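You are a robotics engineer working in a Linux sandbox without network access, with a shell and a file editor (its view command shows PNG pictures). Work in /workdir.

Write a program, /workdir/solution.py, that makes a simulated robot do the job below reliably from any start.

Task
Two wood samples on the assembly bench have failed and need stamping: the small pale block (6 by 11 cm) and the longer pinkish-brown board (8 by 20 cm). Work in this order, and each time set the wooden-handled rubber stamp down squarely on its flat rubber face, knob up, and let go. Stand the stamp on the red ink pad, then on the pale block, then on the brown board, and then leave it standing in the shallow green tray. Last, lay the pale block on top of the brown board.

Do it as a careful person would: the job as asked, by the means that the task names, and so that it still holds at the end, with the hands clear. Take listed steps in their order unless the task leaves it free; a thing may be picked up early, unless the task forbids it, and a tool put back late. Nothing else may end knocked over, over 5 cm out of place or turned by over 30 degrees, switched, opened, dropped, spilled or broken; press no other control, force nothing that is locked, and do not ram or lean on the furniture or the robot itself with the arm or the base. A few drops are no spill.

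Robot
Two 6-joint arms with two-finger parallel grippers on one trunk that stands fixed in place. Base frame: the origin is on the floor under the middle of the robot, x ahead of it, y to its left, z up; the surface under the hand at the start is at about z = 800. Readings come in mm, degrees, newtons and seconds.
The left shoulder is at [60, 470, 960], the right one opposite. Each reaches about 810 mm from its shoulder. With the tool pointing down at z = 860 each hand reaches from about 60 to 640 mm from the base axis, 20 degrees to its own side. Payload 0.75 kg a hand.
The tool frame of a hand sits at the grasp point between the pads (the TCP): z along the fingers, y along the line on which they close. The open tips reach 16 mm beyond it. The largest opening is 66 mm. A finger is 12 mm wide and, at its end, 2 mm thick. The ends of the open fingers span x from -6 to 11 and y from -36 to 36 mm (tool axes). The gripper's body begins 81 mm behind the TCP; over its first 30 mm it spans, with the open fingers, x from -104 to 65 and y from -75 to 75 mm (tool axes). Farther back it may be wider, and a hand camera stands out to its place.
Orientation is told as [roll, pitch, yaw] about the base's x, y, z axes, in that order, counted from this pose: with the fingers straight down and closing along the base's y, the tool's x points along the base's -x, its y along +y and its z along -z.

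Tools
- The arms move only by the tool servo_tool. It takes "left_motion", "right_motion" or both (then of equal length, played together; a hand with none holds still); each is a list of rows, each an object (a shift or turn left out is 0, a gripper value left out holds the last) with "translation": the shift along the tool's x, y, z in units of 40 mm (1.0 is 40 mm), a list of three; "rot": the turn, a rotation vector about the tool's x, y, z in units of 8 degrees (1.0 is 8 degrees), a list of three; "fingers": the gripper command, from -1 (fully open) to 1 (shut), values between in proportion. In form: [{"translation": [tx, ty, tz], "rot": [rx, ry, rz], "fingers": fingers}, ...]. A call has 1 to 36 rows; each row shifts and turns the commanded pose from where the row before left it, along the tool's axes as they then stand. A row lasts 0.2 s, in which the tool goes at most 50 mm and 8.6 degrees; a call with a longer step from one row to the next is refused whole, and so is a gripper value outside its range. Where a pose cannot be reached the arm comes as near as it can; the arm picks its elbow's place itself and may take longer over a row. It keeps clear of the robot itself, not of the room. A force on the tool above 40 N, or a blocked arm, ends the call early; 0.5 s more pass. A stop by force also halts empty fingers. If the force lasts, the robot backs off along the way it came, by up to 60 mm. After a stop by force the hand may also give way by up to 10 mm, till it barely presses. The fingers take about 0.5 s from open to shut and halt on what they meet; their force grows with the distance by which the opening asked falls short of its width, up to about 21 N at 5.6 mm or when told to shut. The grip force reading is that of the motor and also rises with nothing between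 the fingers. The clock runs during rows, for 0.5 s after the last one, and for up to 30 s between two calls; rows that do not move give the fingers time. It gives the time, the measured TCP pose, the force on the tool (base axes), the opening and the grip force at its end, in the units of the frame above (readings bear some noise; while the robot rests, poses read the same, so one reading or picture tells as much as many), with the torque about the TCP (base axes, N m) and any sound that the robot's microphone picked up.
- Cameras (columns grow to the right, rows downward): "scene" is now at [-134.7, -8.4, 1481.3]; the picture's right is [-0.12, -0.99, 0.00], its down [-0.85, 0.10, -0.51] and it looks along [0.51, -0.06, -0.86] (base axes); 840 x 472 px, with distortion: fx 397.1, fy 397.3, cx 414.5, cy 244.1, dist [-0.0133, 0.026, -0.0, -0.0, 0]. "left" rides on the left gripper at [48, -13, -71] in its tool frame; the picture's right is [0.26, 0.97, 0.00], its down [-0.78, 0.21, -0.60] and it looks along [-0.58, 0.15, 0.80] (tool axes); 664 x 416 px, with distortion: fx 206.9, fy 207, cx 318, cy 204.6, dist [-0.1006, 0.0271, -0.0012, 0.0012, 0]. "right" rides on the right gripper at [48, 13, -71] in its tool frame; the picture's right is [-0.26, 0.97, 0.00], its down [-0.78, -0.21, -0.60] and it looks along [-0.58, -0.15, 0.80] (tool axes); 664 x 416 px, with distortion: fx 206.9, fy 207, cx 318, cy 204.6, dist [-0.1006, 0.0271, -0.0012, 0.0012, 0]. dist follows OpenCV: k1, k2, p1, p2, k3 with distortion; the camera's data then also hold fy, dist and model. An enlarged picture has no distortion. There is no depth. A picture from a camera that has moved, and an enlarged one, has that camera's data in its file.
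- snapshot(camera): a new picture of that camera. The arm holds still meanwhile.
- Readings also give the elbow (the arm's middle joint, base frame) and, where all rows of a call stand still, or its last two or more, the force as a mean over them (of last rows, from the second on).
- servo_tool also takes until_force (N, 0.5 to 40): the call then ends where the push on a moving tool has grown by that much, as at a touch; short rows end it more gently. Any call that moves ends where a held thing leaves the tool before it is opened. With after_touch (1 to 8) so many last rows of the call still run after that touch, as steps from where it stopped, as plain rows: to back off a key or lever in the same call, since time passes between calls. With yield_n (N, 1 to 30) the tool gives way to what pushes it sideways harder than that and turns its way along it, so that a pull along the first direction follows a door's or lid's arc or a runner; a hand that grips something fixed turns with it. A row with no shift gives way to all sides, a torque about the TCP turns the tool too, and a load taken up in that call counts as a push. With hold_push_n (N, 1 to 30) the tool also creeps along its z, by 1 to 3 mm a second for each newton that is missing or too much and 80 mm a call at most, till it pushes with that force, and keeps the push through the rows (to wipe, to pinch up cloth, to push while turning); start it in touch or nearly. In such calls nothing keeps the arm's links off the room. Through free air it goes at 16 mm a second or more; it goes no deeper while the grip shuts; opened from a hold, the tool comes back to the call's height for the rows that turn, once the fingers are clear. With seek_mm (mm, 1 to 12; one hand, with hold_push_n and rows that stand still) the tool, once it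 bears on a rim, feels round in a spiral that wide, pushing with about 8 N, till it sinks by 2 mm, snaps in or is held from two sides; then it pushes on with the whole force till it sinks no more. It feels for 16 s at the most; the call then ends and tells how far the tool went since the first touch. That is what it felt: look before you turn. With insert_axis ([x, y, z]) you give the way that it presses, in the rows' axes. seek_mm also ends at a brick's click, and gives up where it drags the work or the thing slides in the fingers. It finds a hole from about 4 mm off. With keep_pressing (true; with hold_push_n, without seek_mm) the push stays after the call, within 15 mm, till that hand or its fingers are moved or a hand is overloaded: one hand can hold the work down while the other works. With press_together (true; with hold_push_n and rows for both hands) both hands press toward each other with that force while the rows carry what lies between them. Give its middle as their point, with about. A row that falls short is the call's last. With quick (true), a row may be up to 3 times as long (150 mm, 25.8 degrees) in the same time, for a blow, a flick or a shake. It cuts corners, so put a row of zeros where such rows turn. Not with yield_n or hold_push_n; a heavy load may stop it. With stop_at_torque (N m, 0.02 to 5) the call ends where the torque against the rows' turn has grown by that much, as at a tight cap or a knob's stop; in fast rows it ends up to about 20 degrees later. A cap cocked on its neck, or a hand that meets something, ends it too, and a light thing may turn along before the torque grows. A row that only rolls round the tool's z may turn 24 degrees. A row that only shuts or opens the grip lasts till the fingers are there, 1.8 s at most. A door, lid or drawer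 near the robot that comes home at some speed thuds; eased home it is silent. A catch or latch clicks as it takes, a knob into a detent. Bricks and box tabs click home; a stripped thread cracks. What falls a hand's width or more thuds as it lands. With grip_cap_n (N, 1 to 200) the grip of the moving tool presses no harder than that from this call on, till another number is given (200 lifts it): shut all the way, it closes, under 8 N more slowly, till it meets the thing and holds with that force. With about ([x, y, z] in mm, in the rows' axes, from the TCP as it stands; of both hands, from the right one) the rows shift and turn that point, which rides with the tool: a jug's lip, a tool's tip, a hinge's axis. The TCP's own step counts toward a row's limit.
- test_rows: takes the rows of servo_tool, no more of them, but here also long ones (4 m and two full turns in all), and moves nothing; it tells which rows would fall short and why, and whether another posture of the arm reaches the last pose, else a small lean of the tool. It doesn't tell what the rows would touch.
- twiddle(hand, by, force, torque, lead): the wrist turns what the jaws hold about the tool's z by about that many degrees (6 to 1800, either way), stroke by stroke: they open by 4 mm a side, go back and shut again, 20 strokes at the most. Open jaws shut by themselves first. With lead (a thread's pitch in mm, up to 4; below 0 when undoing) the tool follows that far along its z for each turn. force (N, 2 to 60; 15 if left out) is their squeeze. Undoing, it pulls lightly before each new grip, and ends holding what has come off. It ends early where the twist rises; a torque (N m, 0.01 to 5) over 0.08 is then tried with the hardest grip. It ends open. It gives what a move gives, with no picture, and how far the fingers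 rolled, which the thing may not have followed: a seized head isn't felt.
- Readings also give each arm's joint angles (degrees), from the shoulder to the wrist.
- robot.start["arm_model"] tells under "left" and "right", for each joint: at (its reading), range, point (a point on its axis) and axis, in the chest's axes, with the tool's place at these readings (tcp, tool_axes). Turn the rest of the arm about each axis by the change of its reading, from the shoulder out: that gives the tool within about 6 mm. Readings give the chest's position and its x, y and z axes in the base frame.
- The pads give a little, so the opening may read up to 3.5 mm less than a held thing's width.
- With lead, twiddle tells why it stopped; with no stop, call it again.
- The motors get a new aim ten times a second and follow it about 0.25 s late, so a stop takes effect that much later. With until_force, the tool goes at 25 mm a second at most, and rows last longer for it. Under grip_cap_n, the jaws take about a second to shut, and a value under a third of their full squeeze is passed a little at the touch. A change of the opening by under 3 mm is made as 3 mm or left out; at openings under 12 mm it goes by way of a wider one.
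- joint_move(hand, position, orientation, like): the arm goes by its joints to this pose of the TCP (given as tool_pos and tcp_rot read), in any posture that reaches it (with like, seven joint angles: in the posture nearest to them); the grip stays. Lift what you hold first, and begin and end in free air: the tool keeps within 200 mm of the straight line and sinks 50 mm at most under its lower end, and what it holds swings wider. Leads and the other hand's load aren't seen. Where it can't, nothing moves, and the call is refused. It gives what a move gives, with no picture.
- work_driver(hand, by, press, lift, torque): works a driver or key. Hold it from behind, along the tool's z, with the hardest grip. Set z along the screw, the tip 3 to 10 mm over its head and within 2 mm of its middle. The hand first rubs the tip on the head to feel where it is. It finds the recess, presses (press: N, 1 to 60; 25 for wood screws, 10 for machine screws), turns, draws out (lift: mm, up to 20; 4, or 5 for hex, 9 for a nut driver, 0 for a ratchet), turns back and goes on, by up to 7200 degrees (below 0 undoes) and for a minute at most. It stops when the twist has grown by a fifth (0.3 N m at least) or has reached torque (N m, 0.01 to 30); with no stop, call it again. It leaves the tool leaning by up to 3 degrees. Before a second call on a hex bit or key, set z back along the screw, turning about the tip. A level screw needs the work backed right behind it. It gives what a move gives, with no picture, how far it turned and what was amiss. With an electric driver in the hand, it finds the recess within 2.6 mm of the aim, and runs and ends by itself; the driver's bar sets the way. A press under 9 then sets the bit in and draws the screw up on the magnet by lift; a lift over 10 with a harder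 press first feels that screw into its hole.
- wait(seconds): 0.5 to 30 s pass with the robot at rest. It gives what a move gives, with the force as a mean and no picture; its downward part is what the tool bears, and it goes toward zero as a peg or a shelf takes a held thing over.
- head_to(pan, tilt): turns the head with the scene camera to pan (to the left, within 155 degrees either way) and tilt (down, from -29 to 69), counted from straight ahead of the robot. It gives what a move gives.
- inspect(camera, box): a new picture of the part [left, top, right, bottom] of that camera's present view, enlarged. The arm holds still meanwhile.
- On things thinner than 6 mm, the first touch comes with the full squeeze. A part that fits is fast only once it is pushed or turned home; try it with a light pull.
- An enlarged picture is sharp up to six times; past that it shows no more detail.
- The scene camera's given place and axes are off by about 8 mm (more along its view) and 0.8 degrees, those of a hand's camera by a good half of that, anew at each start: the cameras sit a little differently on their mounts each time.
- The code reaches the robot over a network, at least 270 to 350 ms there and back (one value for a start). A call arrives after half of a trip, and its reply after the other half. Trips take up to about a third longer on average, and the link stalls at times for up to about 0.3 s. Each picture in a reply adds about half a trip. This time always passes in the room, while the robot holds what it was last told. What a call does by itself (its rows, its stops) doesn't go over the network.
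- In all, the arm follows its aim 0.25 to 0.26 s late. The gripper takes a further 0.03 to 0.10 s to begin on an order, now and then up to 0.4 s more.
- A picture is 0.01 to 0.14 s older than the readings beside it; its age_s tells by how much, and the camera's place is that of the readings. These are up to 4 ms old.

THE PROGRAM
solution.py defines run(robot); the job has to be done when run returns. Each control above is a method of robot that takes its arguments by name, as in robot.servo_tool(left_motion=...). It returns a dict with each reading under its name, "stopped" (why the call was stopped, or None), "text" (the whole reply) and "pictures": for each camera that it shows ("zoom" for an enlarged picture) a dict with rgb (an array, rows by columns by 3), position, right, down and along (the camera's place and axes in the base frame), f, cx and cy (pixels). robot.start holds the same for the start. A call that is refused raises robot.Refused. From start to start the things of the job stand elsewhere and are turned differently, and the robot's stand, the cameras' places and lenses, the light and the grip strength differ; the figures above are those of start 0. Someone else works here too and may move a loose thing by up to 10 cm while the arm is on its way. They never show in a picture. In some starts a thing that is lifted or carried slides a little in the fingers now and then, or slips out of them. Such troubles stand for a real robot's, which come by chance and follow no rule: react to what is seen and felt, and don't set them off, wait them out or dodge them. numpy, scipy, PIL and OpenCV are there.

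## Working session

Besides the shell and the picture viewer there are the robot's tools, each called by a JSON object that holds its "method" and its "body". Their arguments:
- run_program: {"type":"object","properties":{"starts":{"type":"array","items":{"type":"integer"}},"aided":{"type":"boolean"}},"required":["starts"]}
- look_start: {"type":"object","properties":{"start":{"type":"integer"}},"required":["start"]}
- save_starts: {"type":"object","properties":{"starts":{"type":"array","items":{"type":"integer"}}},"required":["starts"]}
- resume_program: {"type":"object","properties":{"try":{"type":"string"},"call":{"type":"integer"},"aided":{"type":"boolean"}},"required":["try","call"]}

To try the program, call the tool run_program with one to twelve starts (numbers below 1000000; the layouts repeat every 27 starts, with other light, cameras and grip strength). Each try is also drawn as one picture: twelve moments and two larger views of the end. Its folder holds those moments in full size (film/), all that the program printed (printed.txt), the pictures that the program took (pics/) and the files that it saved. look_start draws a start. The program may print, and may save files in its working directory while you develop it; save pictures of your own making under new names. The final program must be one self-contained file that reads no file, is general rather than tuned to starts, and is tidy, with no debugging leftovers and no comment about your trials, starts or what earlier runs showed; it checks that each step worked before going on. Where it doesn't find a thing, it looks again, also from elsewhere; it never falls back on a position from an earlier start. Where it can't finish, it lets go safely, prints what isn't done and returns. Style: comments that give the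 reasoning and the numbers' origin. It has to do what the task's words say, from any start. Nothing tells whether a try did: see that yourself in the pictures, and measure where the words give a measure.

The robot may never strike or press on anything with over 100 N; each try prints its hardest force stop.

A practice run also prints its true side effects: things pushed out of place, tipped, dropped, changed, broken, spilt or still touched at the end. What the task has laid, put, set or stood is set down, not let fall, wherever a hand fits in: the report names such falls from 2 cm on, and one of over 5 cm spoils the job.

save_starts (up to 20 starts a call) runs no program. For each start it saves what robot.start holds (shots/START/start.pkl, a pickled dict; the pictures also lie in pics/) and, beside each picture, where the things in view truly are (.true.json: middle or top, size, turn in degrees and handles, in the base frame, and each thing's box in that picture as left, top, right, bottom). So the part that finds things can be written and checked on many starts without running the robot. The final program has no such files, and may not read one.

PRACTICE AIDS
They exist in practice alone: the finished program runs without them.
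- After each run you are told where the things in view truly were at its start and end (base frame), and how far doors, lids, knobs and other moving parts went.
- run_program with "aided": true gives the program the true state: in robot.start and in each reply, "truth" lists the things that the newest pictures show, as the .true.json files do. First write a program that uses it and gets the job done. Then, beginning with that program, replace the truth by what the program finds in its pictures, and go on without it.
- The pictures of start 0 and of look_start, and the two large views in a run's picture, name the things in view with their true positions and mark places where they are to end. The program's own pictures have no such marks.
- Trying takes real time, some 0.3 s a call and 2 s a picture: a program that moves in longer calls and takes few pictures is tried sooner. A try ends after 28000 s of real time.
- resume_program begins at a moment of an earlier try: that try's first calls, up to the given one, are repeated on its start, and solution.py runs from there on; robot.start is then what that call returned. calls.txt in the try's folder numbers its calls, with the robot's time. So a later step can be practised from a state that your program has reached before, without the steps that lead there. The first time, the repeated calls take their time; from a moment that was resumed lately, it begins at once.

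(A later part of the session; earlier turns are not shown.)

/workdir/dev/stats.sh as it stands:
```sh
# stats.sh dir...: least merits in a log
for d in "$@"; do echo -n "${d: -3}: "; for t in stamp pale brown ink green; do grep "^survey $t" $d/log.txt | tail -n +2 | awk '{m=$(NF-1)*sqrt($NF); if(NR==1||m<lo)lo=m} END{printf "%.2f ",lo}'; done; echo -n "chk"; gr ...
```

{"method": "run_program", "body": {"starts": [2008,3042,3027,3052,3019,3072,3010,3067,3020,3026,3036,3048]}}

```text
start 2008: the program ran to its end; ended at 298 s after 188 calls; force stops 0; side effects: none; picture: runs/022_start2008/film.png
truly, at the start (base frame, mm): rubber stamp middle [434.0, 131.0, 839.0], turned -122.0 degrees; ink pad top [615.0, 103.0, 814.0], turned 139.0 degrees; ash test piece middle [381.0, 307.0, 809.0], turned -3.0 degrees; walnut sample board middle [330.0, 58.0, 815.0], turned -90.0 degrees; kit tray top [616.0, -116.0, 804.0], turned 173.0 degrees; ink pad middle [591.0, 75.0, 808.0], turned 139.0 degrees; kit tray middle [616.0, -116.0, 815.0], turned 173.0 degrees; abrasives drawer middle [440.0, 95.0, 668.0], slid to 0.0 (shut 0.0, open 312.0); carpenter pencil middle [525.0, 577.0, 803.0], turned -92.0 degrees; moisture meter power button middle [620.0, 603.0, 836.0], slid to -0.0 (shut 0.0, open 5.0); moisture meter middle [620.0, 625.0, 814.0], turned 0.0 degrees
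truly, at the end (base frame, mm): rubber stamp middle [616.0, -115.0, 843.0], turned 173.0 degrees; ink pad top [615.0, 103.0, 814.0], turned 139.0 degrees; ash test piece middle [331.0, 58.0, 839.0], turned -90.0 degrees; walnut sample board middle [330.0, 58.0, 815.0], turned -90.0 degrees; kit tray top [616.0, -116.0, 804.0], turned 173.0 degrees; stool leg middle [550.0, -470.0, 814.0], turned -90.0 degrees; carpenter pencil middle [525.0, 577.0, 803.0], turned -92.0 degrees
truly, parts that move: abrasives drawer slides from 0 (shut) to 312 (open) mm: 0 at the start, 0 to 0 on the way, 0 at the end; moisture meter power button slides from 0 (shut) to 5 (open) mm: -0 at the start, -0 to -0 on the way, -0 at the end; clamps drawer slides from 0 (shut) to 312 (open) mm: 0 at the start, 0 to 0 on the way, 0 at the end; palm sander run button slides from 0 (shut) to 5 (open) mm: -0 at the start, -0 to -0 on the way, -0 at the end; palm sander pad turns from 0 (shut) to 360 (open) degrees: 0 at the start, 0 to 0 on the way, 0 at the end; cordless driver trigger slides from 0 (shut) to 5 (open) mm: -0 at the start, -0 to -0 on the way, -0 at the end; cordless driver direction slider slides from 0 (shut) to 12 (open) mm: -0 at the start, -0 to -0 on the way, -0 at the end; bits drawer slides from 0 (shut) to 312 (open) mm: 0 at the start, 0 to 0 on the way, 0 at the end

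start 3042: the program ran to its end; ended at 330 s after 217 calls; force stops 0; side effects: none; picture: runs/022_start3042/film.png
truly, at the start (base frame, mm): rubber stamp middle [389.0, 196.0, 839.0], turned -31.0 degrees; ink pad top [572.0, 261.0, 814.0], turned -87.0 degrees; ash test piece middle [330.0, 314.0, 809.0], turned 97.0 degrees; walnut sample board middle [244.0, 93.0, 815.0], turned -85.0 degrees; kit tray top [532.0, 20.0, 804.0], turned 51.0 degrees; kit tray middle [532.0, 20.0, 815.0], turned 51.0 degrees; ink pad middle [608.0, 263.0, 808.0], turned -87.0 degrees; carpenter pencil middle [475.0, 627.0, 803.0], turned -92.0 degrees
truly, at the end (base frame, mm): rubber stamp middle [533.0, 18.0, 843.0], turned 50.0 degrees; ink pad top [572.0, 261.0, 814.0], turned -87.0 degrees; ash test piece middle [246.0, 93.0, 839.0], turned 94.0 degrees; walnut sample board middle [244.0, 93.0, 815.0], turned -85.0 degrees; kit tray top [532.0, 20.0, 804.0], turned 51.0 degrees; stool leg middle [500.0, -420.0, 814.0], turned -90.0 degrees; carpenter pencil middle [475.0, 627.0, 803.0], turned -92.0 degrees; stool leg middle [550.0, -420.0, 814.0], turned -90.0 degrees
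truly, parts that move: abrasives drawer slides from 0 (shut) to 312 (open) mm: 0 at the start, 0 to 0 on the way, 0 at the end; palm sander run button slides from 0 (shut) to 5 (open) mm: -0 at the start, -0 to -0 on the way, -0 at the end; palm sander pad turns from 0 (shut) to 360 (open) degrees: 0 at the start, 0 to 0 on the way, 0 at the end; cordless driver trigger slides from 0 (shut) to 5 (open) mm: -0 at the start, -0 to -0 on the way, -0 at the end; cordless driver direction slider slides from 0 (shut) to 12 (open) mm: -0 at the start, -0 to -0 on the way, -0 at the end; bits drawer slides from 0 (shut) to 312 (open) mm: 0 at the start, 0 to 0 on the way, 0 at the end
pale block to brown board: the left arm stopped: stopped in row 8 (left hand): the held thing left the tool; the commanded pose is now the measured one

start 3027: the program ran to its end; ended at 293 s after 190 calls; force stops 0; side effects: none; picture: runs/022_start3027/film.png
truly, at the start (base frame, mm): rubber stamp middle [425.0, 178.0, 839.0], turned -166.0 degrees; ink pad top [654.0, 200.0, 814.0], turned 83.0 degrees; ash test piece middle [284.0, 222.0, 809.0], turned 80.0 degrees; walnut sample board middle [379.0, 47.0, 815.0], turned -177.0 degrees; kit tray top [499.0, -126.0, 804.0], turned -7.0 degrees; kit tray middle [499.0, -126.0, 815.0], turned -7.0 degrees; ink pad middle [618.0, 205.0, 808.0], turned 83.0 degrees; carpenter pencil middle [475.0, 527.0, 803.0], turned -92.0 degrees; palm sander run button middle [738.0, 40.0, 900.0], slid to -0.0 (shut 0.0, open 5.0)
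truly, at the end (base frame, mm): rubber stamp middle [500.0, -126.0, 843.0], turned 173.0 degrees; ink pad top [654.0, 200.0, 814.0], turned 83.0 degrees; ash test piece middle [380.0, 46.0, 839.0], turned -177.0 degrees; walnut sample board middle [379.0, 47.0, 815.0], turned -177.0 degrees; kit tray top [499.0, -126.0, 804.0], turned -7.0 degrees; carpenter pencil middle [475.0, 527.0, 803.0], turned -92.0 degrees; stool leg middle [500.0, -520.0, 814.0], turned -90.0 degrees; stool leg middle [550.0, -520.0, 814.0], turned -90.0 degrees; clamps drawer middle [390.0, -485.0, 668.0], slid to 0.0 (shut 0.0, open 312.0)
truly, parts that move: palm sander run button slides from 0 (shut) to 5 (open) mm: -0 at the start, -0 to -0 on the way, -0 at the end; clamps drawer slides from 0 (shut) to 312 (open) mm: 0 at the start, 0 to 0 on the way, 0 at the end; abrasives drawer slides from 0 (shut) to 312 (open) mm: 0 at the start, 0 to 0 on the way, 0 at the end; cordless driver trigger slides from 0 (shut) to 5 (open) mm: -0 at the start, -0 to -0 on the way, -0 at the end; moisture meter power button slides from 0 (shut) to 5 (open) mm: -0 at the start, -0 to -0 on the way, -0 at the end; cordless driver direction slider slides from 0 (shut) to 12 (open) mm: -0 at the start, -0 to -0 on the way, -0 at the end; palm sander pad turns from 0 (shut) to 360 (open) degrees: 0 at the start, 0 to 0 on the way, 0 at the end; thickness gauge lifting lever turns from 0 (shut) to 35 (open) degrees: -0 at the start, -0 to -0 on the way, -0 at the end

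start 3052: the program ran to its end; ended at 302 s after 209 calls; force stops 0; side effects: none; picture: runs/022_start3052/film.png
truly, at the start (base frame, mm): rubber stamp middle [461.0, 138.0, 839.0], turned -173.0 degrees; ink pad top [636.0, 219.0, 814.0], turned -155.0 degrees; ash test piece middle [495.0, 259.0, 809.0], turned 110.0 degrees; walnut sample board middle [400.0, 47.0, 815.0], turned 0.0 degrees; kit tray top [430.0, -106.0, 804.0], turned -146.0 degrees; kit tray middle [430.0, -106.0, 815.0], turned -146.0 degrees; abrasives drawer middle [440.0, 95.0, 668.0], slid to 0.0 (shut 0.0, open 312.0); carpenter pencil middle [525.0, 577.0, 803.0], turned -92.0 degrees; ink pad middle [651.0, 186.0, 808.0], turned -155.0 degrees; moisture meter power button middle [620.0, 577.0, 836.0], slid to -0.0 (shut 0.0, open 5.0); moisture meter middle [620.0, 599.0, 814.0], turned 0.0 degrees
truly, at the end (base frame, mm): rubber stamp middle [429.0, -106.0, 843.0], turned -145.0 degrees; ink pad top [636.0, 219.0, 814.0], turned -155.0 degrees; ash test piece middle [401.0, 45.0, 839.0], turned 180.0 degrees; walnut sample board middle [400.0, 47.0, 815.0], turned 0.0 degrees; kit tray top [430.0, -106.0, 804.0], turned -146.0 degrees; carpenter pencil middle [525.0, 577.0, 803.0], turned -92.0 degrees; stool leg middle [550.0, -470.0, 814.0], turned -90.0 degrees
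truly, parts that move: abrasives drawer slides from 0 (shut) to 312 (open) mm: 0 at the start, 0 to 0 on the way, 0 at the end; moisture meter power button slides from 0 (shut) to 5 (open) mm: -0 at the start, -0 to -0 on the way, -0 at the end; clamps drawer slides from 0 (shut) to 312 (open) mm: 0 at the start, 0 to 0 on the way, 0 at the end; palm sander run button slides from 0 (shut) to 5 (open) mm: -0 at the start, -0 to -0 on the way, -0 at the end; cordless driver trigger slides from 0 (shut) to 5 (open) mm: -0 at the start, -0 to -0 on the way, -0 at the end; palm sander pad turns from 0 (shut) to 360 (open) degrees: 0 at the start, 0 to 0 on the way, 0 at the end; cordless driver direction slider slides from 0 (shut) to 12 (open) mm: -0 at the start, -0 to -0 on the way, -0 at the end
pale block to brown board: the pale block isn't where it was

start 3019: the program ran to its end; ended at 313 s after 197 calls; force stops 0; side effects: none; picture: runs/022_start3019/film.png
truly, at the start (base frame, mm): rubber stamp middle [412.0, 251.0, 839.0], turned 28.0 degrees; ink pad top [636.0, 217.0, 814.0], turned 61.0 degrees; ash test piece middle [429.0, 370.0, 809.0], turned 33.0 degrees; walnut sample board middle [302.0, 159.0, 815.0], turned 101.0 degrees; kit tray top [426.0, -62.0, 804.0], turned 97.0 degrees; kit tray middle [426.0, -62.0, 815.0], turned 97.0 degrees; carpenter pencil middle [475.0, 627.0, 803.0], turned -92.0 degrees; ink pad middle [604.0, 234.0, 808.0], turned 61.0 degrees; moisture meter power button middle [570.0, 679.0, 836.0], slid to -0.0 (shut 0.0, open 5.0); moisture meter middle [570.0, 701.0, 814.0], turned 0.0 degrees
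truly, at the end (base frame, mm): rubber stamp middle [429.0, -62.0, 843.0], turned 96.0 degrees; ink pad top [636.0, 217.0, 814.0], turned 61.0 degrees; ash test piece middle [303.0, 157.0, 839.0], turned -80.0 degrees; walnut sample board middle [302.0, 159.0, 815.0], turned 101.0 degrees; kit tray top [426.0, -62.0, 804.0], turned 97.0 degrees; stool leg middle [500.0, -420.0, 814.0], turned -90.0 degrees; carpenter pencil middle [475.0, 627.0, 803.0], turned -92.0 degrees; stool leg middle [550.0, -420.0, 814.0], turned -90.0 degrees
truly, parts that move: moisture meter power button slides from 0 (shut) to 5 (open) mm: -0 at the start, -0 to -0 on the way, -0 at the end; abrasives drawer slides from 0 (shut) to 312 (open) mm: 0 at the start, 0 to 0 on the way, 0 at the end; palm sander run button slides from 0 (shut) to 5 (open) mm: -0 at the start, -0 to -0 on the way, -0 at the end; cordless driver trigger slides from 0 (shut) to 5 (open) mm: -0 at the start, -0 to -0 on the way, -0 at the end; palm sander pad turns from 0 (shut) to 360 (open) degrees: 0 at the start, 0 to 0 on the way, 0 at the end; cordless driver direction slider slides from 0 (shut) to 12 (open) mm: -0 at the start, -0 to -0 on the way, -0 at the end; bits drawer slides from 0 (shut) to 312 (open) mm: 0 at the start, 0 to 0 on the way, 0 at the end; clamps drawer slides from 0 (shut) to 312 (open) mm: 0 at the start, 0 to 0 on the way, 0 at the end

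start 3072: the program ran to its end; ended at 296 s after 193 calls; force stops 0; side effects: none; picture: runs/022_start3072/film.png
truly, at the start (base frame, mm): rubber stamp middle [480.0, 281.0, 839.0], turned -87.0 degrees; ink pad top [640.0, 243.0, 814.0], turned -176.0 degrees; ash test piece middle [346.0, 331.0, 809.0], turned 142.0 degrees; walnut sample board middle [350.0, 102.0, 815.0], turned 0.0 degrees; kit tray top [399.0, -65.0, 804.0], turned 125.0 degrees; kit tray middle [399.0, -65.0, 815.0], turned 125.0 degrees; carpenter pencil middle [475.0, 527.0, 803.0], turned -92.0 degrees; ink pad middle [642.0, 207.0, 808.0], turned -176.0 degrees
truly, at the end (base frame, mm): rubber stamp middle [398.0, -60.0, 843.0], turned -54.0 degrees; ink pad top [640.0, 243.0, 814.0], turned -176.0 degrees; ash test piece middle [349.0, 101.0, 839.0], turned 180.0 degrees; walnut sample board middle [350.0, 102.0, 815.0], turned 0.0 degrees; kit tray top [399.0, -65.0, 804.0], turned 126.0 degrees; carpenter pencil middle [475.0, 527.0, 803.0], turned -92.0 degrees; stool leg middle [500.0, -520.0, 814.0], turned -90.0 degrees; stool leg middle [550.0, -520.0, 814.0], turned -90.0 degrees; moisture meter power button middle [570.0, 632.0, 836.0], slid to -0.0 (shut 0.0, open 5.0); bits drawer middle [390.0, 575.0, 668.0], slid to 0.0 (shut 0.0, open 312.0)
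truly, parts that move: clamps drawer slides from 0 (shut) to 312 (open) mm: 0 at the start, 0 to 0 on the way, 0 at the end; moisture meter power button slides from 0 (shut) to 5 (open) mm: -0 at the start, -0 to -0 on the way, -0 at the end; bits drawer slides from 0 (shut) to 312 (open) mm: 0 at the start, 0 to 0 on the way, 0 at the end; abrasives drawer slides from 0 (shut) to 312 (open) mm: 0 at the start, 0 to 0 on the way, 0 at the end; cordless driver trigger slides from 0 (shut) to 5 (open) mm: -0 at the start, -0 to -0 on the way, -0 at the end; palm sander run button slides from 0 (shut) to 5 (open) mm: -0 at the start, -0 to -0 on the way, -0 at the end; palm sander pad turns from 0 (shut) to 360 (open) degrees: 0 at the start, 0 to 0 on the way, 0 at the end; thickness gauge lifting lever turns from 0 (shut) to 35 (open) degrees: -0 at the start, -0 to -0 on the way, -0 at the end

start 3010: the program ran to its end; ended at 279 s after 185 calls; force stops 0; side effects: none; picture: runs/022_start3010/film.png
truly, at the start (base frame, mm): rubber stamp middle [314.0, 136.0, 839.0], turned 167.0 degrees; ink pad top [636.0, 159.0, 814.0], turned 82.0 degrees; ash test piece middle [285.0, 279.0, 809.0], turned -5.0 degrees; walnut sample board middle [278.0, -31.0, 815.0], turned -105.0 degrees; kit tray top [605.0, -67.0, 804.0], turned 89.0 degrees; kit tray middle [605.0, -67.0, 815.0], turned 89.0 degrees; carpenter pencil middle [475.0, 577.0, 803.0], turned -92.0 degrees; moisture meter power button middle [570.0, 570.0, 836.0], slid to -0.0 (shut 0.0, open 5.0); ink pad middle [600.0, 164.0, 808.0], turned 82.0 degrees; moisture meter middle [570.0, 592.0, 814.0], turned 0.0 degrees; cordless driver trigger middle [797.0, 260.0, 948.0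], slid to -0.0 (shut 0.0, open 5.0); driver battery middle [820.0, 260.0, 1039.0], turned -90.0 degrees; cordless driver direction slider middle [820.0, 236.0, 978.0], slid to -0.0 (shut 0.0, open 12.0); palm sander run button middle [738.0, 90.0, 900.0], slid to -0.0 (shut 0.0, open 5.0); cordless driver middle [820.0, 260.0, 925.0], turned -90.0 degrees; beech dowel middle [670.0, 610.0, 805.0], turned -80.0 degrees
truly, at the end (base frame, mm): rubber stamp middle [603.0, -67.0, 843.0], turned 89.0 degrees; ink pad top [636.0, 159.0, 814.0], turned 82.0 degrees; ash test piece middle [279.0, -31.0, 839.0], turned -106.0 degrees; walnut sample board middle [278.0, -31.0, 815.0], turned -105.0 degrees; kit tray top [605.0, -67.0, 804.0], turned 89.0 degrees; carpenter pencil middle [475.0, 577.0, 803.0], turned -92.0 degrees; stool leg middle [500.0, -470.0, 814.0], turned -90.0 degrees; stool leg middle [550.0, -470.0, 814.0], turned -90.0 degrees; moisture meter power button middle [570.0, 570.0, 836.0], slid to -0.0 (shut 0.0, open 5.0)
truly, parts that move: moisture meter power button slides from 0 (shut) to 5 (open) mm: -0 at the start, -0 to -0 on the way, -0 at the end; cordless driver trigger slides from 0 (shut) to 5 (open) mm: -0 at the start, -0 to -0 on the way, -0 at the end; cordless driver direction slider slides from 0 (shut) to 12 (open) mm: -0 at the start, -0 to -0 on the way, -0 at the end; palm sander run button slides from 0 (shut) to 5 (open) mm: -0 at the start, -0 to -0 on the way, -0 at the end; clamps drawer slides from 0 (shut) to 312 (open) mm: 0 at the start, 0 to 0 on the way, 0 at the end; abrasives drawer slides from 0 (shut) to 312 (open) mm: 0 at the start, 0 to 0 on the way, 0 at the end; palm sander pad turns from 0 (shut) to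 360 (open) degrees: 0 at the start, 0 to 0 on the way, 0 at the end; bits drawer slides from 0 (shut) to 312 (open) mm: 0 at the start, 0 to 0 on the way, 0 at the end

start 3067: the program ran to its end; ended at 310 s after 199 calls; force stops 0; side effects: none; picture: runs/022_start3067/film.png
truly, at the start (base frame, mm): rubber stamp middle [496.0, 292.0, 839.0], turned -97.0 degrees; ink pad top [589.0, 261.0, 814.0], turned -109.0 degrees; ash test piece middle [376.0, 345.0, 809.0], turned 41.0 degrees; walnut sample board middle [305.0, 183.0, 815.0], turned -167.0 degrees; kit tray top [453.0, -45.0, 804.0], turned -100.0 degrees; kit tray middle [453.0, -45.0, 815.0], turned -100.0 degrees; carpenter pencil middle [475.0, 577.0, 803.0], turned -92.0 degrees; moisture meter power button middle [570.0, 656.0, 836.0], slid to -0.0 (shut 0.0, open 5.0); moisture meter middle [570.0, 678.0, 814.0], turned 0.0 degrees; bits drawer middle [390.0, 625.0, 668.0], slid to 0.0 (shut 0.0, open 312.0); ink pad middle [623.0, 249.0, 808.0], turned -109.0 degrees; beech dowel middle [670.0, 610.0, 805.0], turned -80.0 degrees
truly, at the end (base frame, mm): rubber stamp middle [454.0, -47.0, 843.0], turned -100.0 degrees; ink pad top [589.0, 260.0, 814.0], turned -108.0 degrees; ash test piece middle [307.0, 181.0, 839.0], turned -167.0 degrees; walnut sample board middle [305.0, 183.0, 815.0], turned -167.0 degrees; kit tray top [453.0, -45.0, 804.0], turned -100.0 degrees; stool leg middle [500.0, -470.0, 814.0], turned -90.0 degrees; carpenter pencil middle [475.0, 577.0, 803.0], turned -92.0 degrees; stool leg middle [550.0, -470.0, 814.0], turned -90.0 degrees; clamps drawer middle [390.0, -435.0, 668.0], slid to 0.0 (shut 0.0, open 312.0)
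truly, parts that move: moisture meter power button slides from 0 (shut) to 5 (open) mm: -0 at the start, -0 to -0 on the way, -0 at the end; bits drawer slides from 0 (shut) to 312 (open) mm: 0 at the start, 0 to 0 on the way, 0 at the end; clamps drawer slides from 0 (shut) to 312 (open) mm: 0 at the start, 0 to 0 on the way, 0 at the end; cordless driver trigger slides from 0 (shut) to 5 (open) mm: -0 at the start, -0 to -0 on the way, -0 at the end; palm sander run button slides from 0 (shut) to 5 (open) mm: -0 at the start, -0 to -0 on the way, -0 at the end; cordless driver direction slider slides from 0 (shut) to 12 (open) mm: -0 at the start, -0 to -0 on the way, -0 at the end; abrasives drawer slides from 0 (shut) to 312 (open) mm: 0 at the start, 0 to 0 on the way, 0 at the end; palm sander pad turns from 0 (shut) to 360 (open) degrees: 0 at the start, 0 to 0 on the way, 0 at the end
pale block to brown board: the left arm stopped: stopped in row 5 (left hand): the held thing left the tool; the commanded pose is now the measured one

start 3020: the program ran to its end; ended at 285 s after 193 calls; force stops 0; side effects: none; picture: runs/022_start3020/film.png
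truly, at the start (base frame, mm): rubber stamp middle [430.0, 232.0, 839.0], turned 3.0 degrees; ink pad top [646.0, 66.0, 814.0], turned 7.0 degrees; ash test piece middle [311.0, 393.0, 809.0], turned -14.0 degrees; walnut sample board middle [288.0, 137.0, 815.0], turned -75.0 degrees; kit tray top [430.0, -100.0, 804.0], turned -145.0 degrees; kit tray middle [430.0, -100.0, 815.0], turned -145.0 degrees; carpenter pencil middle [475.0, 627.0, 803.0], turned -92.0 degrees; ink pad middle [641.0, 102.0, 808.0], turned 7.0 degrees
truly, at the end (base frame, mm): rubber stamp middle [431.0, -98.0, 843.0], turned 35.0 degrees; ink pad top [646.0, 66.0, 814.0], turned 8.0 degrees; ash test piece middle [290.0, 136.0, 839.0], turned -75.0 degrees; walnut sample board middle [288.0, 137.0, 815.0], turned -75.0 degrees; kit tray top [430.0, -100.0, 804.0], turned -145.0 degrees; stool leg middle [500.0, -420.0, 814.0], turned -90.0 degrees; carpenter pencil middle [475.0, 627.0, 803.0], turned -92.0 degrees; stool leg middle [550.0, -420.0, 814.0], turned -90.0 degrees
truly, parts that move: abrasives drawer slides from 0 (shut) to 312 (open) mm: 0 at the start, 0 to 0 on the way, 0 at the end; moisture meter power button slides from 0 (shut) to 5 (open) mm: -0 at the start, -0 to -0 on the way, -0 at the end; palm sander run button slides from 0 (shut) to 5 (open) mm: -0 at the start, -0 to -0 on the way, -0 at the end; cordless driver trigger slides from 0 (shut) to 5 (open) mm: -0 at the start, -0 to -0 on the way, -0 at the end; cordless driver direction slider slides from 0 (shut) to 12 (open) mm: -0 at the start, -0 to -0 on the way, -0 at the end; palm sander pad turns from 0 (shut) to 360 (open) degrees: 0 at the start, 0 to 0 on the way, 0 at the end; bits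 drawer slides from 0 (shut) to 312 (open) mm: 0 at the start, 0 to 0 on the way, 0 at the end

start 3026: the program ran to its end; ended at 333 s after 221 calls; force stops 0; side effects: none; picture: runs/022_start3026/film.png
truly, at the start (base frame, mm): rubber stamp middle [481.0, 106.0, 839.0], turned -149.0 degrees; ink pad top [534.0, -22.0, 814.0], turned -86.0 degrees; ash test piece middle [293.0, 123.0, 809.0], turned 121.0 degrees; walnut sample board middle [372.0, -38.0, 815.0], turned -151.0 degrees; kit tray top [373.0, -198.0, 804.0], turned 177.0 degrees; kit tray middle [373.0, -198.0, 815.0], turned 177.0 degrees; ink pad middle [570.0, -20.0, 808.0], turned -86.0 degrees; stool leg middle [500.0, -370.0, 814.0], turned -90.0 degrees; stool leg middle [550.0, -370.0, 814.0], turned -90.0 degrees; moisture meter power button middle [570.0, 470.0, 836.0], slid to -0.0 (shut 0.0, open 5.0); palm sander run button middle [738.0, 190.0, 900.0], slid to -0.0 (shut 0.0, open 5.0); stool leg middle [600.0, -370.0, 814.0], turned -90.0 degrees; moisture meter middle [570.0, 492.0, 814.0], turned 0.0 degrees; sander battery middle [780.0, 190.0, 934.0], turned -90.0 degrees
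truly, at the end (base frame, mm): rubber stamp middle [374.0, -196.0, 843.0], turned 177.0 degrees; ink pad top [534.0, -22.0, 814.0], turned -86.0 degrees; ash test piece middle [374.0, -38.0, 839.0], turned 28.0 degrees; walnut sample board middle [372.0, -38.0, 815.0], turned -151.0 degrees; kit tray top [373.0, -198.0, 804.0], turned 177.0 degrees; kit tray middle [373.0, -198.0, 815.0], turned 177.0 degrees; stool leg middle [500.0, -370.0, 814.0], turned -90.0 degrees; carpenter pencil middle [475.0, 677.0, 803.0], turned -92.0 degrees; moisture meter power button middle [570.0, 470.0, 836.0], slid to -0.0 (shut 0.0, open 5.0); moisture meter middle [570.0, 492.0, 814.0], turned 0.0 degrees; stool leg middle [550.0, -370.0, 814.0], turned -90.0 degrees
truly, parts that move: moisture meter power button slides from 0 (shut) to 5 (open) mm: -0 at the start, -0 to -0 on the way, -0 at the end; palm sander run button slides from 0 (shut) to 5 (open) mm: -0 at the start, -0 to -0 on the way, -0 at the end; abrasives drawer slides from 0 (shut) to 312 (open) mm: 0 at the start, 0 to 0 on the way, 0 at the end; palm sander pad turns from 0 (shut) to 360 (open) degrees: 0 at the start, 0 to 0 on the way, 0 at the end; cordless driver trigger slides from 0 (shut) to 5 (open) mm: -0 at the start, -0 to -0 on the way, -0 at the end; cordless driver direction slider slides from 0 (shut) to 12 (open) mm: -0 at the start, -0 to -0 on the way, -0 at the end; clamps drawer slides from 0 (shut) to 312 (open) mm: 0 at the start, 0 to 0 on the way, 0 at the end

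start 3036: the program ran to its end; ended at 352 s after 217 calls; force stops 0; side effects: none; picture: runs/022_start3036/film.png
truly, at the start (base frame, mm): rubber stamp middle [380.0, -14.0, 839.0], turned -44.0 degrees; ink pad top [609.0, 43.0, 814.0], turned 24.0 degrees; ash test piece middle [308.0, 207.0, 809.0], turned 53.0 degrees; walnut sample board middle [351.0, -147.0, 815.0], turned 165.0 degrees; kit tray top [471.0, -282.0, 804.0], turned -179.0 degrees; kit tray middle [471.0, -282.0, 815.0], turned -179.0 degrees; stool leg middle [500.0, -470.0, 814.0], turned -90.0 degrees; stool leg middle [550.0, -470.0, 814.0], turned -90.0 degrees; ink pad middle [594.0, 76.0, 808.0], turned 24.0 degrees; stool leg middle [600.0, -470.0, 814.0], turned -90.0 degrees
truly, at the end (base frame, mm): rubber stamp middle [471.0, -284.0, 843.0], turned 3.0 degrees; ink pad top [609.0, 43.0, 814.0], turned 24.0 degrees; ash test piece middle [353.0, -147.0, 839.0], turned 164.0 degrees; walnut sample board middle [351.0, -147.0, 815.0], turned 165.0 degrees; kit tray top [471.0, -282.0, 804.0], turned -179.0 degrees; stool leg middle [500.0, -470.0, 814.0], turned -90.0 degrees; carpenter pencil middle [475.0, 577.0, 803.0], turned -92.0 degrees; kit tray middle [471.0, -282.0, 815.0], turned -179.0 degrees; stool leg middle [550.0, -470.0, 814.0], turned -90.0 degrees; moisture meter power button middle [570.0, 450.0, 836.0], slid to -0.0 (shut 0.0, open 5.0); clamps drawer middle [390.0, -435.0, 668.0], slid to 0.0 (shut 0.0, open 312.0); moisture meter middle [570.0, 472.0, 814.0], turned 0.0 degrees
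truly, parts that move: moisture meter power button slides from 0 (shut) to 5 (open) mm: -0 at the start, -0 to -0 on the way, -0 at the end; clamps drawer slides from 0 (shut) to 312 (open) mm: 0 at the start, 0 to 0 on the way, 0 at the end; abrasives drawer slides from 0 (shut) to 312 (open) mm: 0 at the start, 0 to 0 on the way, 0 at the end; palm sander pad turns from 0 (shut) to 360 (open) degrees: 0 at the start, 0 to 0 on the way, 0 at the end; cordless driver trigger slides from 0 (shut) to 5 (open) mm: -0 at the start, -0 to -0 on the way, -0 at the end; cordless driver direction slider slides from 0 (shut) to 12 (open) mm: -0 at the start, -0 to -0 on the way, -0 at the end; palm sander run button slides from 0 (shut) to 5 (open) mm: -0 at the start, -0 to -0 on the way, -0 at the end
pale block to brown board: the pale block isn't where it was

start 3048: the program ran to its end; ended at 355 s after 227 calls; force stops 0; side effects: none; picture: runs/022_start3048/film.png
truly, at the start (base frame, mm): rubber stamp middle [463.0, -29.0, 839.0], turned 156.0 degrees; ink pad top [588.0, -19.0, 814.0], turned 170.0 degrees; ash test piece middle [380.0, 54.0, 809.0], turned -15.0 degrees; walnut sample board middle [340.0, -182.0, 815.0], turned 88.0 degrees; kit tray top [502.0, -214.0, 804.0], turned -176.0 degrees; kit tray middle [502.0, -214.0, 815.0], turned -176.0 degrees; stool leg middle [550.0, -420.0, 814.0], turned -90.0 degrees; ink pad middle [582.0, -55.0, 808.0], turned 170.0 degrees; stool leg middle [600.0, -420.0, 814.0], turned -90.0 degrees; abrasives drawer middle [440.0, 145.0, 668.0], slid to 0.0 (shut 0.0, open 312.0); stool leg middle [650.0, -420.0, 814.0], turned -90.0 degrees; clamps drawer middle [440.0, -385.0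, 668.0], slid to 0.0 (shut 0.0, open 312.0)
truly, at the end (base frame, mm): rubber stamp middle [503.0, -211.0, 843.0], turned -177.0 degrees; ink pad top [588.0, -19.0, 814.0], turned 170.0 degrees; ash test piece middle [341.0, -187.0, 839.0], turned -93.0 degrees; walnut sample board middle [340.0, -182.0, 815.0], turned 88.0 degrees; kit tray top [502.0, -214.0, 804.0], turned -176.0 degrees; stool leg middle [550.0, -420.0, 814.0], turned -90.0 degrees; carpenter pencil middle [525.0, 627.0, 803.0], turned -92.0 degrees
truly, parts that move: abrasives drawer slides from 0 (shut) to 312 (open) mm: 0 at the start, 0 to 0 on the way, 0 at the end; clamps drawer slides from 0 (shut) to 312 (open) mm: 0 at the start, 0 to 0 on the way, 0 at the end; moisture meter power button slides from 0 (shut) to 5 (open) mm: -0 at the start, -0 to -0 on the way, -0 at the end; palm sander run button slides from 0 (shut) to 5 (open) mm: -0 at the start, -0 to -0 on the way, -0 at the end; palm sander pad turns from 0 (shut) to 360 (open) degrees: 0 at the start, 0 to 0 on the way, 0 at the end; cordless driver direction slider slides from 0 (shut) to 12 (open) mm: -0 at the start, -0 to -0 on the way, -0 at the end; cordless driver trigger slides from 0 (shut) to 5 (open) mm: -0 at the start, -0 to -0 on the way, -0 at the end
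```

```bash
cd /workdir; bash dev/stats.sh runs/022_*; grep -c 'look.*False' runs/022_*/log.txt | grep -v ':0'; grep FORCE runs/022_*/log.txt | cut -c1-90 | head -20; for s in 3042 3067; do echo == $s; grep -vE '^ +(move|lower|look|dump)' runs/022_start$s/log.txt | sed -n '/^plan pale/,$p' | grep -vE 'survey (stamp|ink|green)' | cut -c1-150; done; grep -h '^room [a-z]' runs/022_*/log.txt | awk '{k=$2; v=$NF; if(!(k in m)||v<m[k])m[k]=v} END{for(k in m)print k,m[k]}'; grep -h ' gap ' runs/022_*/log.txt | awk '{print $2}' | sort -n | awk '{a[NR]=$1} END{print a[1],a[2],a[int(NR/2)],a[NR-1],a[NR]}'
```

```text
008: 0.91 0.96 0.99 0.96 0.95 chk 93/75 97/59 94/73 96/84 99/70 99/70 95/60 93/42 99/53 100/52 stamp 0.87 0.78 block 0.95 0.89
010: 0.84 0.97 0.87 0.97 0.90 chk 95/73 96/64 92/40 93/24 98/47 98/40 95/62 92/47 96/30 93/28 stamp 0.87 0.85 block 0.85 0.89
019: 0.89 0.93 0.85 0.96 0.84 chk 94/65 97/50 96/87 96/75 96/54 95/46 92/21 75/10 91/28 95/27 stamp 0.77 0.84 block 0.93 0.96
020: 0.91 0.96 0.91 0.97 0.86 chk 97/77 97/65 94/59 96/52 100/53 98/51 86/61 88/41 97/36 96/35 stamp 0.90 0.89 block 0.97 0.93
026: 0.87 0.97 0.92 0.97 0.89 chk 98/55 95/32 98/53 98/38 98/50 99/40 94/55 94/42 97/33 95/27 stamp 0.87 0.88 block 0.92 0.85
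027: 0.87 0.97 0.94 0.97 0.88 chk 97/73 97/63 97/30 96/23 99/56 98/53 89/70 92/66 100/38 98/34 stamp 0.87 0.88 block 0.98 0.90
036: 0.86 0.90 0.95 0.96 0.89 chk 99/57 96/40 99/56 98/64 99/32 99/28 95/72 93/61 100/62 100/48 stamp 0.82 0.77 block 0.24 0.82
042: 0.88 0.97 0.86 0.97 0.87 chk 96/75 97/77 98/73 98/67 99/40 100/36 91/57 90/42 95/27 93/23 stamp 0.88 0.81 block 0.98 0.98
048: 0.91 0.94 0.87 0.96 0.94 chk 96/46 93/6 96/23 96/10 99/65 99/65 95/61 94/45 97/40 99/36 stamp 0.85 0.84 block 0.93 0.81
052: 0.80 0.93 0.98 0.97 0.92 chk 97/85 99/67 97/73 98/52 99/69 99/65 93/81 91/69 99/47 99/38 stamp 0.87 0.82 block -0.07 0.90
067: 0.90 0.93 0.94 0.97 0.89 chk 97/75 96/67 94/88 94/75 98/47 98/42 85/54 88/45 98/35 97/32 stamp 0.88 0.86 block 0.96 0.91
072: 0.88 0.96 0.99 0.96 0.95 chk 97/77 96/60 97/71 98/67 100/50 100/51 95/64 93/50 80/44 100/42 stamp 0.77 0.73 block 0.93 0.89
runs/022_start3010/log.txt:1
runs/022_start3048/log.txt:2
runs/022_start2008/log.txt:   FORCE [21.9, -16.9, -3.3]
runs/022_start3019/log.txt:   FORCE [-17.5, 17.6, -5.2]
runs/022_start3019/log.txt:   FORCE [24.3, -10.1, -2.7]
runs/022_start3019/log.txt:   FORCE [-18.7, 18.0, -3.7]
runs/022_start3020/log.txt:   FORCE [-23.1, 13.4, -0.1]
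runs/022_start3020/log.txt:   FORCE [-24.4, 17.5, -0.6]
runs/022_start3020/log.txt:   FORCE [25.7, -17.1, -3.7]
runs/022_start3020/log.txt:   FORCE [28.5, -19.0, -3.4]
runs/022_start3020/log.txt:   FORCE [28.1, -18.7, -3.9]
runs/022_start3020/log.txt:   FORCE [10.6, 23.3, -3.3]
runs/022_start3026/log.txt:   FORCE [-17.9, 19.4, -1.6]
runs/022_start3026/log.txt:   FORCE [-20.0, 21.2, -1.3]
runs/022_start3026/log.txt:   FORCE [19.5, -21.8, 1.1]
runs/022_start3026/log.txt:   FORCE [-17.7, 19.4, 3.3]
runs/022_start3026/log.txt:   FORCE [19.2, -18.5, -1.7]
runs/022_start3026/log.txt:   FORCE [21.9, 20.7, -1.6]
runs/022_start3026/log.txt:   FORCE [10.0, 26.8, -3.8]
runs/022_start3027/log.txt:   FORCE [-22.4, 11.4, -0.1]
runs/022_start3027/log.txt:   FORCE [-24.5, 10.7, -0.9]
runs/022_start3027/log.txt:   FORCE [22.1, -11.8, 8.5]
== 3042
plan pale block brown board left 1.9 (329.6 314.5 819.0 yaw 96.9 tilt 180.0) (244.6 93.2 849.0 yaw 95.1 tilt 180.0)
  sight pale block [ 0.3  0.3 -0.1 -0.   0.   0. ] 0.99 1.00
  sight pale block [-0.1  0.   0.3  0.1  0.1  0. ] 1.00 0.97
  grasp miss [ 1.8 -2.1  3. ]
  sight pale block [-0.  0. -0. -0. -0.  0.] 1.00 0.95
  grasp miss [ 3.1 -1.3  1.2]
  sight pale block [ 0.  0.  0. -0.  0. -0.] 0.98 1.00
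  grasp miss [-0.6 -1.3  0.8]
  width 59.1
  held pale block [ 0.1  0.6 -0.4 -0.8  0.1 -0.2] 0.99 0.77 59.1
TROUBLE the left arm stopped: stopped in row 8 (left hand): the held thing left the tool; the commanded pose is now the measured one
survey pale block (310.7 267.0 800.0 yaw 90.5 tilt 0.0) 0.99 0.97
survey brown board (244.3 96.1 800.0 yaw 95.1 tilt 0.0) 0.99 1.00
room None -inf
plan pale block brown board left 1.9 (310.7 264.0 819.0 yaw 90.5 tilt 180.0) (244.5 93.1 849.0 yaw 95.1 tilt 180.0)
  sight pale block [ 0.1  0.2  0.3 -0.   0.  -0.1] 0.99 1.00
  sight pale block [-0.1  0.   0.1  0.1  0.  -0. ] 0.99 0.99
  grasp miss [-0.3 -0.3  0.9]
  width 59.1
  held pale block [-0.3 -0.2 -0.9 -0.2  0.2 -0.2] 0.99 0.78 59.1
  check brown board [ 0.4  0.1  0.   0.  -0.   0. ] 0.95 0.27
  held pale block [-0.   0.1 -7.  -0.1  0.5  0.1] 0.98 0.82 59.1
  held pale block [-0.3  0.   0.6  0.8  0.1  0.3] 0.98 0.82 59.1
  place miss [ 1.1 -0.7 -8.6 -0.6 -0.3 -0.4]
  gap 0.5931522104382339 [-1.   0.7 -0.6  0.6  0.3  0.1]
  check brown board [ 0.4 -0.1  0.   0.  -0.   0. ] 0.93 0.23
survey pale block (246.2 95.4 830.0 yaw 94.7 tilt 0.0) 0.99 1.00
survey brown board (244.3 96.0 800.0 yaw 95.1 tilt 0.0) 0.86 1.00
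room brown board 7.733410148062234
undone []
== 3067
plan pale block brown board left 2.2 (388.4 352.3 819.0 yaw -138.5 tilt 180.0) (318.6 187.9 849.0 yaw -166.5 tilt 180.0)
  sight pale block [-0.2 -0.4  0.7  0.  -0.2 -0.2] 0.99 0.92
  sight pale block [-0.2  0.2 -0.1 -0.1  0.   0.1] 0.98 0.98
  grasp miss [-0.8  0.5 -1.8]
  width 59.2
TROUBLE the left arm stopped: stopped in row 5 (left hand): the held thing left the tool; the commanded pose is now the measured one
survey pale block (387.3 349.0 800.0 yaw 41.3 tilt 0.0) 0.97 1.00
survey brown board (315.7 187.2 800.0 yaw 13.5 tilt 0.0) 0.99 1.00
room None -inf
plan pale block brown board left 2.6 (386.2 348.1 820.7 yaw 41.3 tilt 170.0) (317.1 187.5 850.7 yaw -166.5 tilt 170.0)
  sight pale block [ 0.1  0.2  0.4  0.   0.1 -0.1] 0.97 1.00
  sight pale block [ 0.3 -0.2 -0.2 -0.1  0.2 -0. ] 0.96 0.90
  grasp miss [ 0.2 -0.1 -2.1]
  width 59.2
  held pale block [ 0.4 -0.5  1.2 -0.6 -0.1 -0.3] 0.93 0.75 59.2
  check brown board [-0.3  0.4  0.  -0.   0.  -0.2] 0.98 0.35
  held pale block [-0.  -0.8 -3.6 -0.9  0.6  0.2] 0.91 0.77 59.2
  held pale block [ 0.2 -0.2  0.4  0.1  0.9  0.7] 0.97 0.76 59.2
  place miss [-1.4  2.2 -9.2 -0.2 -0.8 -0.7]
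  gap 1.2502194897715526 [-2.2  2.3 -1.3  0.6  0.4 -0.6]
  check brown board [-0.2  0.1  0.  -0.   0.  -0. ] 0.97 0.32
survey pale block (318.2 185.5 830.0 yaw -166.7 tilt 0.0) 0.93 1.00
survey brown board (315.6 187.8 800.0 yaw 13.4 tilt 0.0) 0.97 1.00
room brown board 7.0446031802500215
undone []
ink 6.295680081088211
brown 7.0446031802500215
pale 10.311959829787586
green 26.29147591326832
-7.360014720808294 -2.0798867220725015 0.8791093131287653 3.110443255357154 3.4249053310898034
```

View /workdir/runs/022_start3042/film.png

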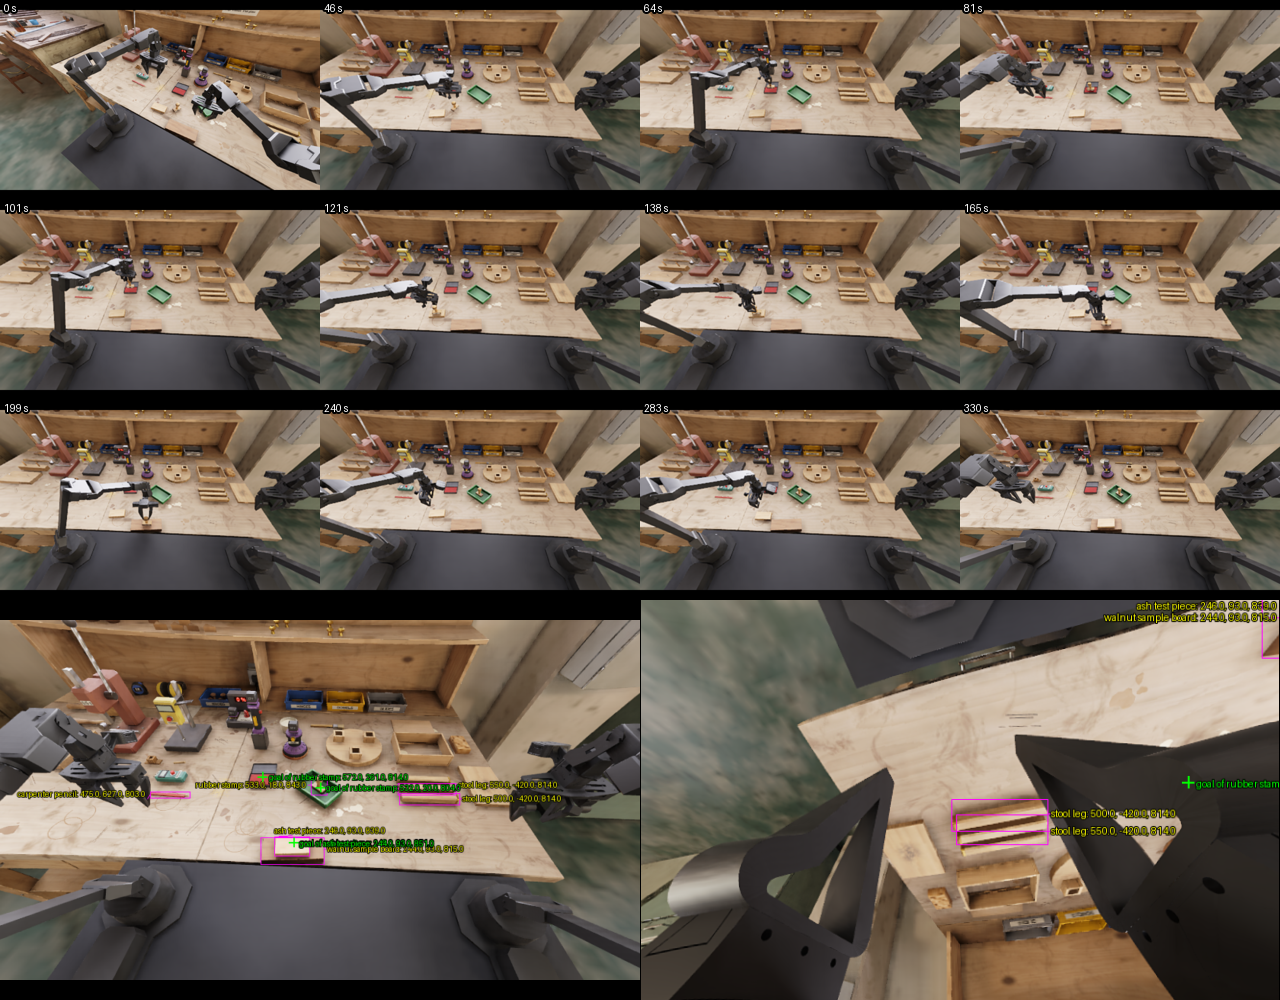

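```bash
cd /workdir; f=$(grep -l 'gap -7' runs/022_*/log.txt); echo $f; grep -B32 -A8 'gap -7' $f | cut -c1-170; grep -h ' gap ' runs/01[567]_*/log.txt | awk '{print $2}' | sort -n | head -5; grep -B1 -A1 'look.*False' runs/022_*/log.txt | cut -c1-170
```

```text
runs/022_start3010/log.txt
   move right 1 miss [ 1.3  0.6 -0.   0.1 -0.4  0.1] head [-1.   1.  -1.   1.   1.  -0.6] sag [-0.  -0.  -0.2  0.2 -0.2 -0.3]
  look right True error [-0.3 -2.4 -1.8  0.2 -0.4  0.3] q [ 77.5  21.6 103.4 -54.7  47.7  98.7]
  sight stamp [ 0.1  0.1 -0.1  0.1  0.1  0.1] 0.93 1.00
  dump 20
  grasp miss [-0.4  0.1  1.5]
  width 29.5
   move right 2 miss [-0.4  0.4  1.   0.2  0.1  0. ] head [-1. -1. -1.  1.  1. -1.] sag [-0.  -0.2 -0.2  0.3 -0.3 -0.3]
  look right True error [-0.3 -2.4 -1.7  0.2 -0.3  0.3] q [ 77.5  20.1 102.4 -52.9  49.5  96. ]
  held stamp [-0.5 -0.2  0.1 -0.   0.3 -0.2] 0.93 0.87 29.5
   move right 12 miss [ 1.5 -2.3 -0.3 -0.3 -0.1 -0. ] head [-1.  1. -1.  1. -1. -1.] sag [-0.2 -0.2 -0.   0.1 -0.3 -0.4]
   move right 11 miss [ 0.2  0.8  3.1 -0.1 -0.7 -0.1] head [-1.  1. -1.  1.  1. -1.] sag [-0.  -0.5  0.1 -1.  -0.6  0.5]
  check green tray [ 0.1  0.1 -0.   0.  -0.   0. ] 0.95 0.62
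  dump 21
  look right True error [ 5.2  0.6 -8.7  2.  -0.5  0.6] q [37.8 45.6 57.5 -8.9 35.5 13.5]
  held stamp [-0.1 -0.1  0.2  0.1 -0.5  0.1] 0.91 0.87 29.5
   move right 4 miss [-1.1  1.1  0.9  0.   0.5 -0. ] head [ 1.  1.  1. -1. -1.  1.] sag [ 0.1 -0.4 -0.4 -0.4  0.3  0.2]
  look right False error [ 5.2  0.6 -8.7  2.  -0.5  0.6] q [ 38.5  46.5  60.6 -13.9  33.1  17.6]
  held stamp [ 0.1 -0.1  0.2  0.  -0.5  0.3] 0.90 0.86 29.5
  place miss [ 0.2  0.7 -7.7  0.2  0.8 -0.2]
   move right 1 miss [ 0.1 -0.5 -0.9  0.1 -0.3  0.3] head [-0.3  1.  -1.   1.   1.  -1. ] sag [ 0.  -0.5  0.2 -0.4 -0.5 -0. ]
   lower 4.7 behind 0.9
   move right 1 miss [ 0.4 -0.6  2.1 -0.   0.2 -0.2] head [-1.  1.  1. -1. -1. -1.] sag [-0.1 -0.6 -0.3 -0.2  0.2 -0.1]
   lower -0.4 behind -2.1
   move right 1 miss [-0.7 -1.  -3.2 -0.1  0.2 -0.1] head [-1.   1.  -1.  -1.  -0.3  1. ] sag [-0.1 -0.5  0.1 -0.2 -0.   0. ]
   lower -0.2 behind 3.2
   move right 1 miss [ 0.9  0.9  2.7  0.  -0.1 -0.2] head [-1.  1.  1. -1. -1.  1.] sag [-0.  -0.4 -0.5 -0.3  0.5  0.2]
   lower -5.9 behind 0.5
   move right 1 miss [-1.2  1.1 -2.8  0.1  0.   0.6] head [ 0.2  1.  -1.  -1.  -1.   1. ] sag [-0.  -0.3 -0.2  0.3 -0.1 -0.6]
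   lower -6.1 behind 2.8
   move right 1 miss [-0.2 -2.3 -1.7 -0.9  0.5 -0.3] head [ 0.4  1.   1.   1.  -1.  -1. ] sag [ 0.  -0.1 -0.6 -0.3  1.1 -0.3]
   lower -7.4 behind 4.5
   move right 1 miss [ 0.2  0.2  0.   0.  -0.3  0.2] head [0. 0. 0. 0. 0. 0.] sag [-0.  -0.5 -0.3 -0.6  0.   0.3]
  gap -7.360014720808294 [-0.  -2.1  7.4 -0.8  0.1 -0.2]
  check green tray [-0.2  0.3 -0.   0.  -0.  -0.1] 0.92 0.47
  dump 22
   move right 6 miss [-1.8  0.3  0.5  0.2 -0.4  0.2] head [ 1.  -1.   1.  -1.  -0.8  1. ] sag [ 0.1 -0.9  0.3 -0.7 -0.3  0.5]
   move right 3 miss [ 1.9  0.9 -0.5  0.  -0.2  0.3] head [ 1. -1. -1.  1.  1. -1.] sag [ 0.  -0.5 -0.1 -0.4 -0.5 -0.1]
   move right 12 miss [ 0.6 -0.1 -5.  -1.2  1.2 -0.4] head [-1. -1.  1.  1.  1. -1.] sag [ 0.3  0.7 -0.4 -0.9  0.3  0.6]
   move right 6 miss [ 0.6  2.6  0.1 -0.1  0.3  0.3] head [-1. -1.  1.  1.  1. -1.] sag [ 1.3  1.  -0.5 -1.   0.5  1.3]
survey stamp (608.6 -69.1 804.0 yaw 89.4 tilt 0.0) 0.90 0.88
survey pale block (286.2 275.8 800.0 yaw -4.8 tilt 0.0) 0.99 1.00
-4.014318103316327
-1.6919018588596373
-1.6134892729292005
-1.598062214492188
-1.391960014789106
runs/022_start3010/log.txt-   move right 4 miss [-1.1  1.1  0.9  0.   0.5 -0. ] head [ 1.  1.  1. -1. -1.  1.] sag [ 0.1 -0.4 -0.4 -0.4  0.3  0.2]
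runs/022_start3010/log.txt:  look right False error [ 5.2  0.6 -8.7  2.  -0.5  0.6] q [ 38.5  46.5  60.6 -13.9  33.1  17.6]
runs/022_start3010/log.txt-  held stamp [ 0.1 -0.1  0.2  0.  -0.5  0.3] 0.90 0.86 29.5
--
runs/022_start3048/log.txt-  dump 30
runs/022_start3048/log.txt:  look right False error [ 2.2 -5.8  2.7  0.9 -0.3 -0.6] q [ 33.   10.5 121.7  41.7  38.  -87. ]
runs/022_start3048/log.txt-  held pale block [-0.1 -0.3  0.1 -0.1  0.2  0.1] 0.84 0.75 59.1
runs/022_start3048/log.txt-   move right 2 miss [-1.1  0.9 -0.5  0.   0.2  0.1] head [ 1.  1.  1.  1. -1. -1.] sag [ 0.1 -0.6  0.4  0.  -0.  -0. ]
runs/022_start3048/log.txt:  look right False error [ 2.2 -5.8  2.7  0.9 -0.3 -0.6] q [ 33.1  11.3 122.7  42.1  36.2 -87.8]
runs/022_start3048/log.txt-  held pale block [-0.  -0.1  0.1 -0.1 -0.1  0.1] 0.81 0.75 59.1
```

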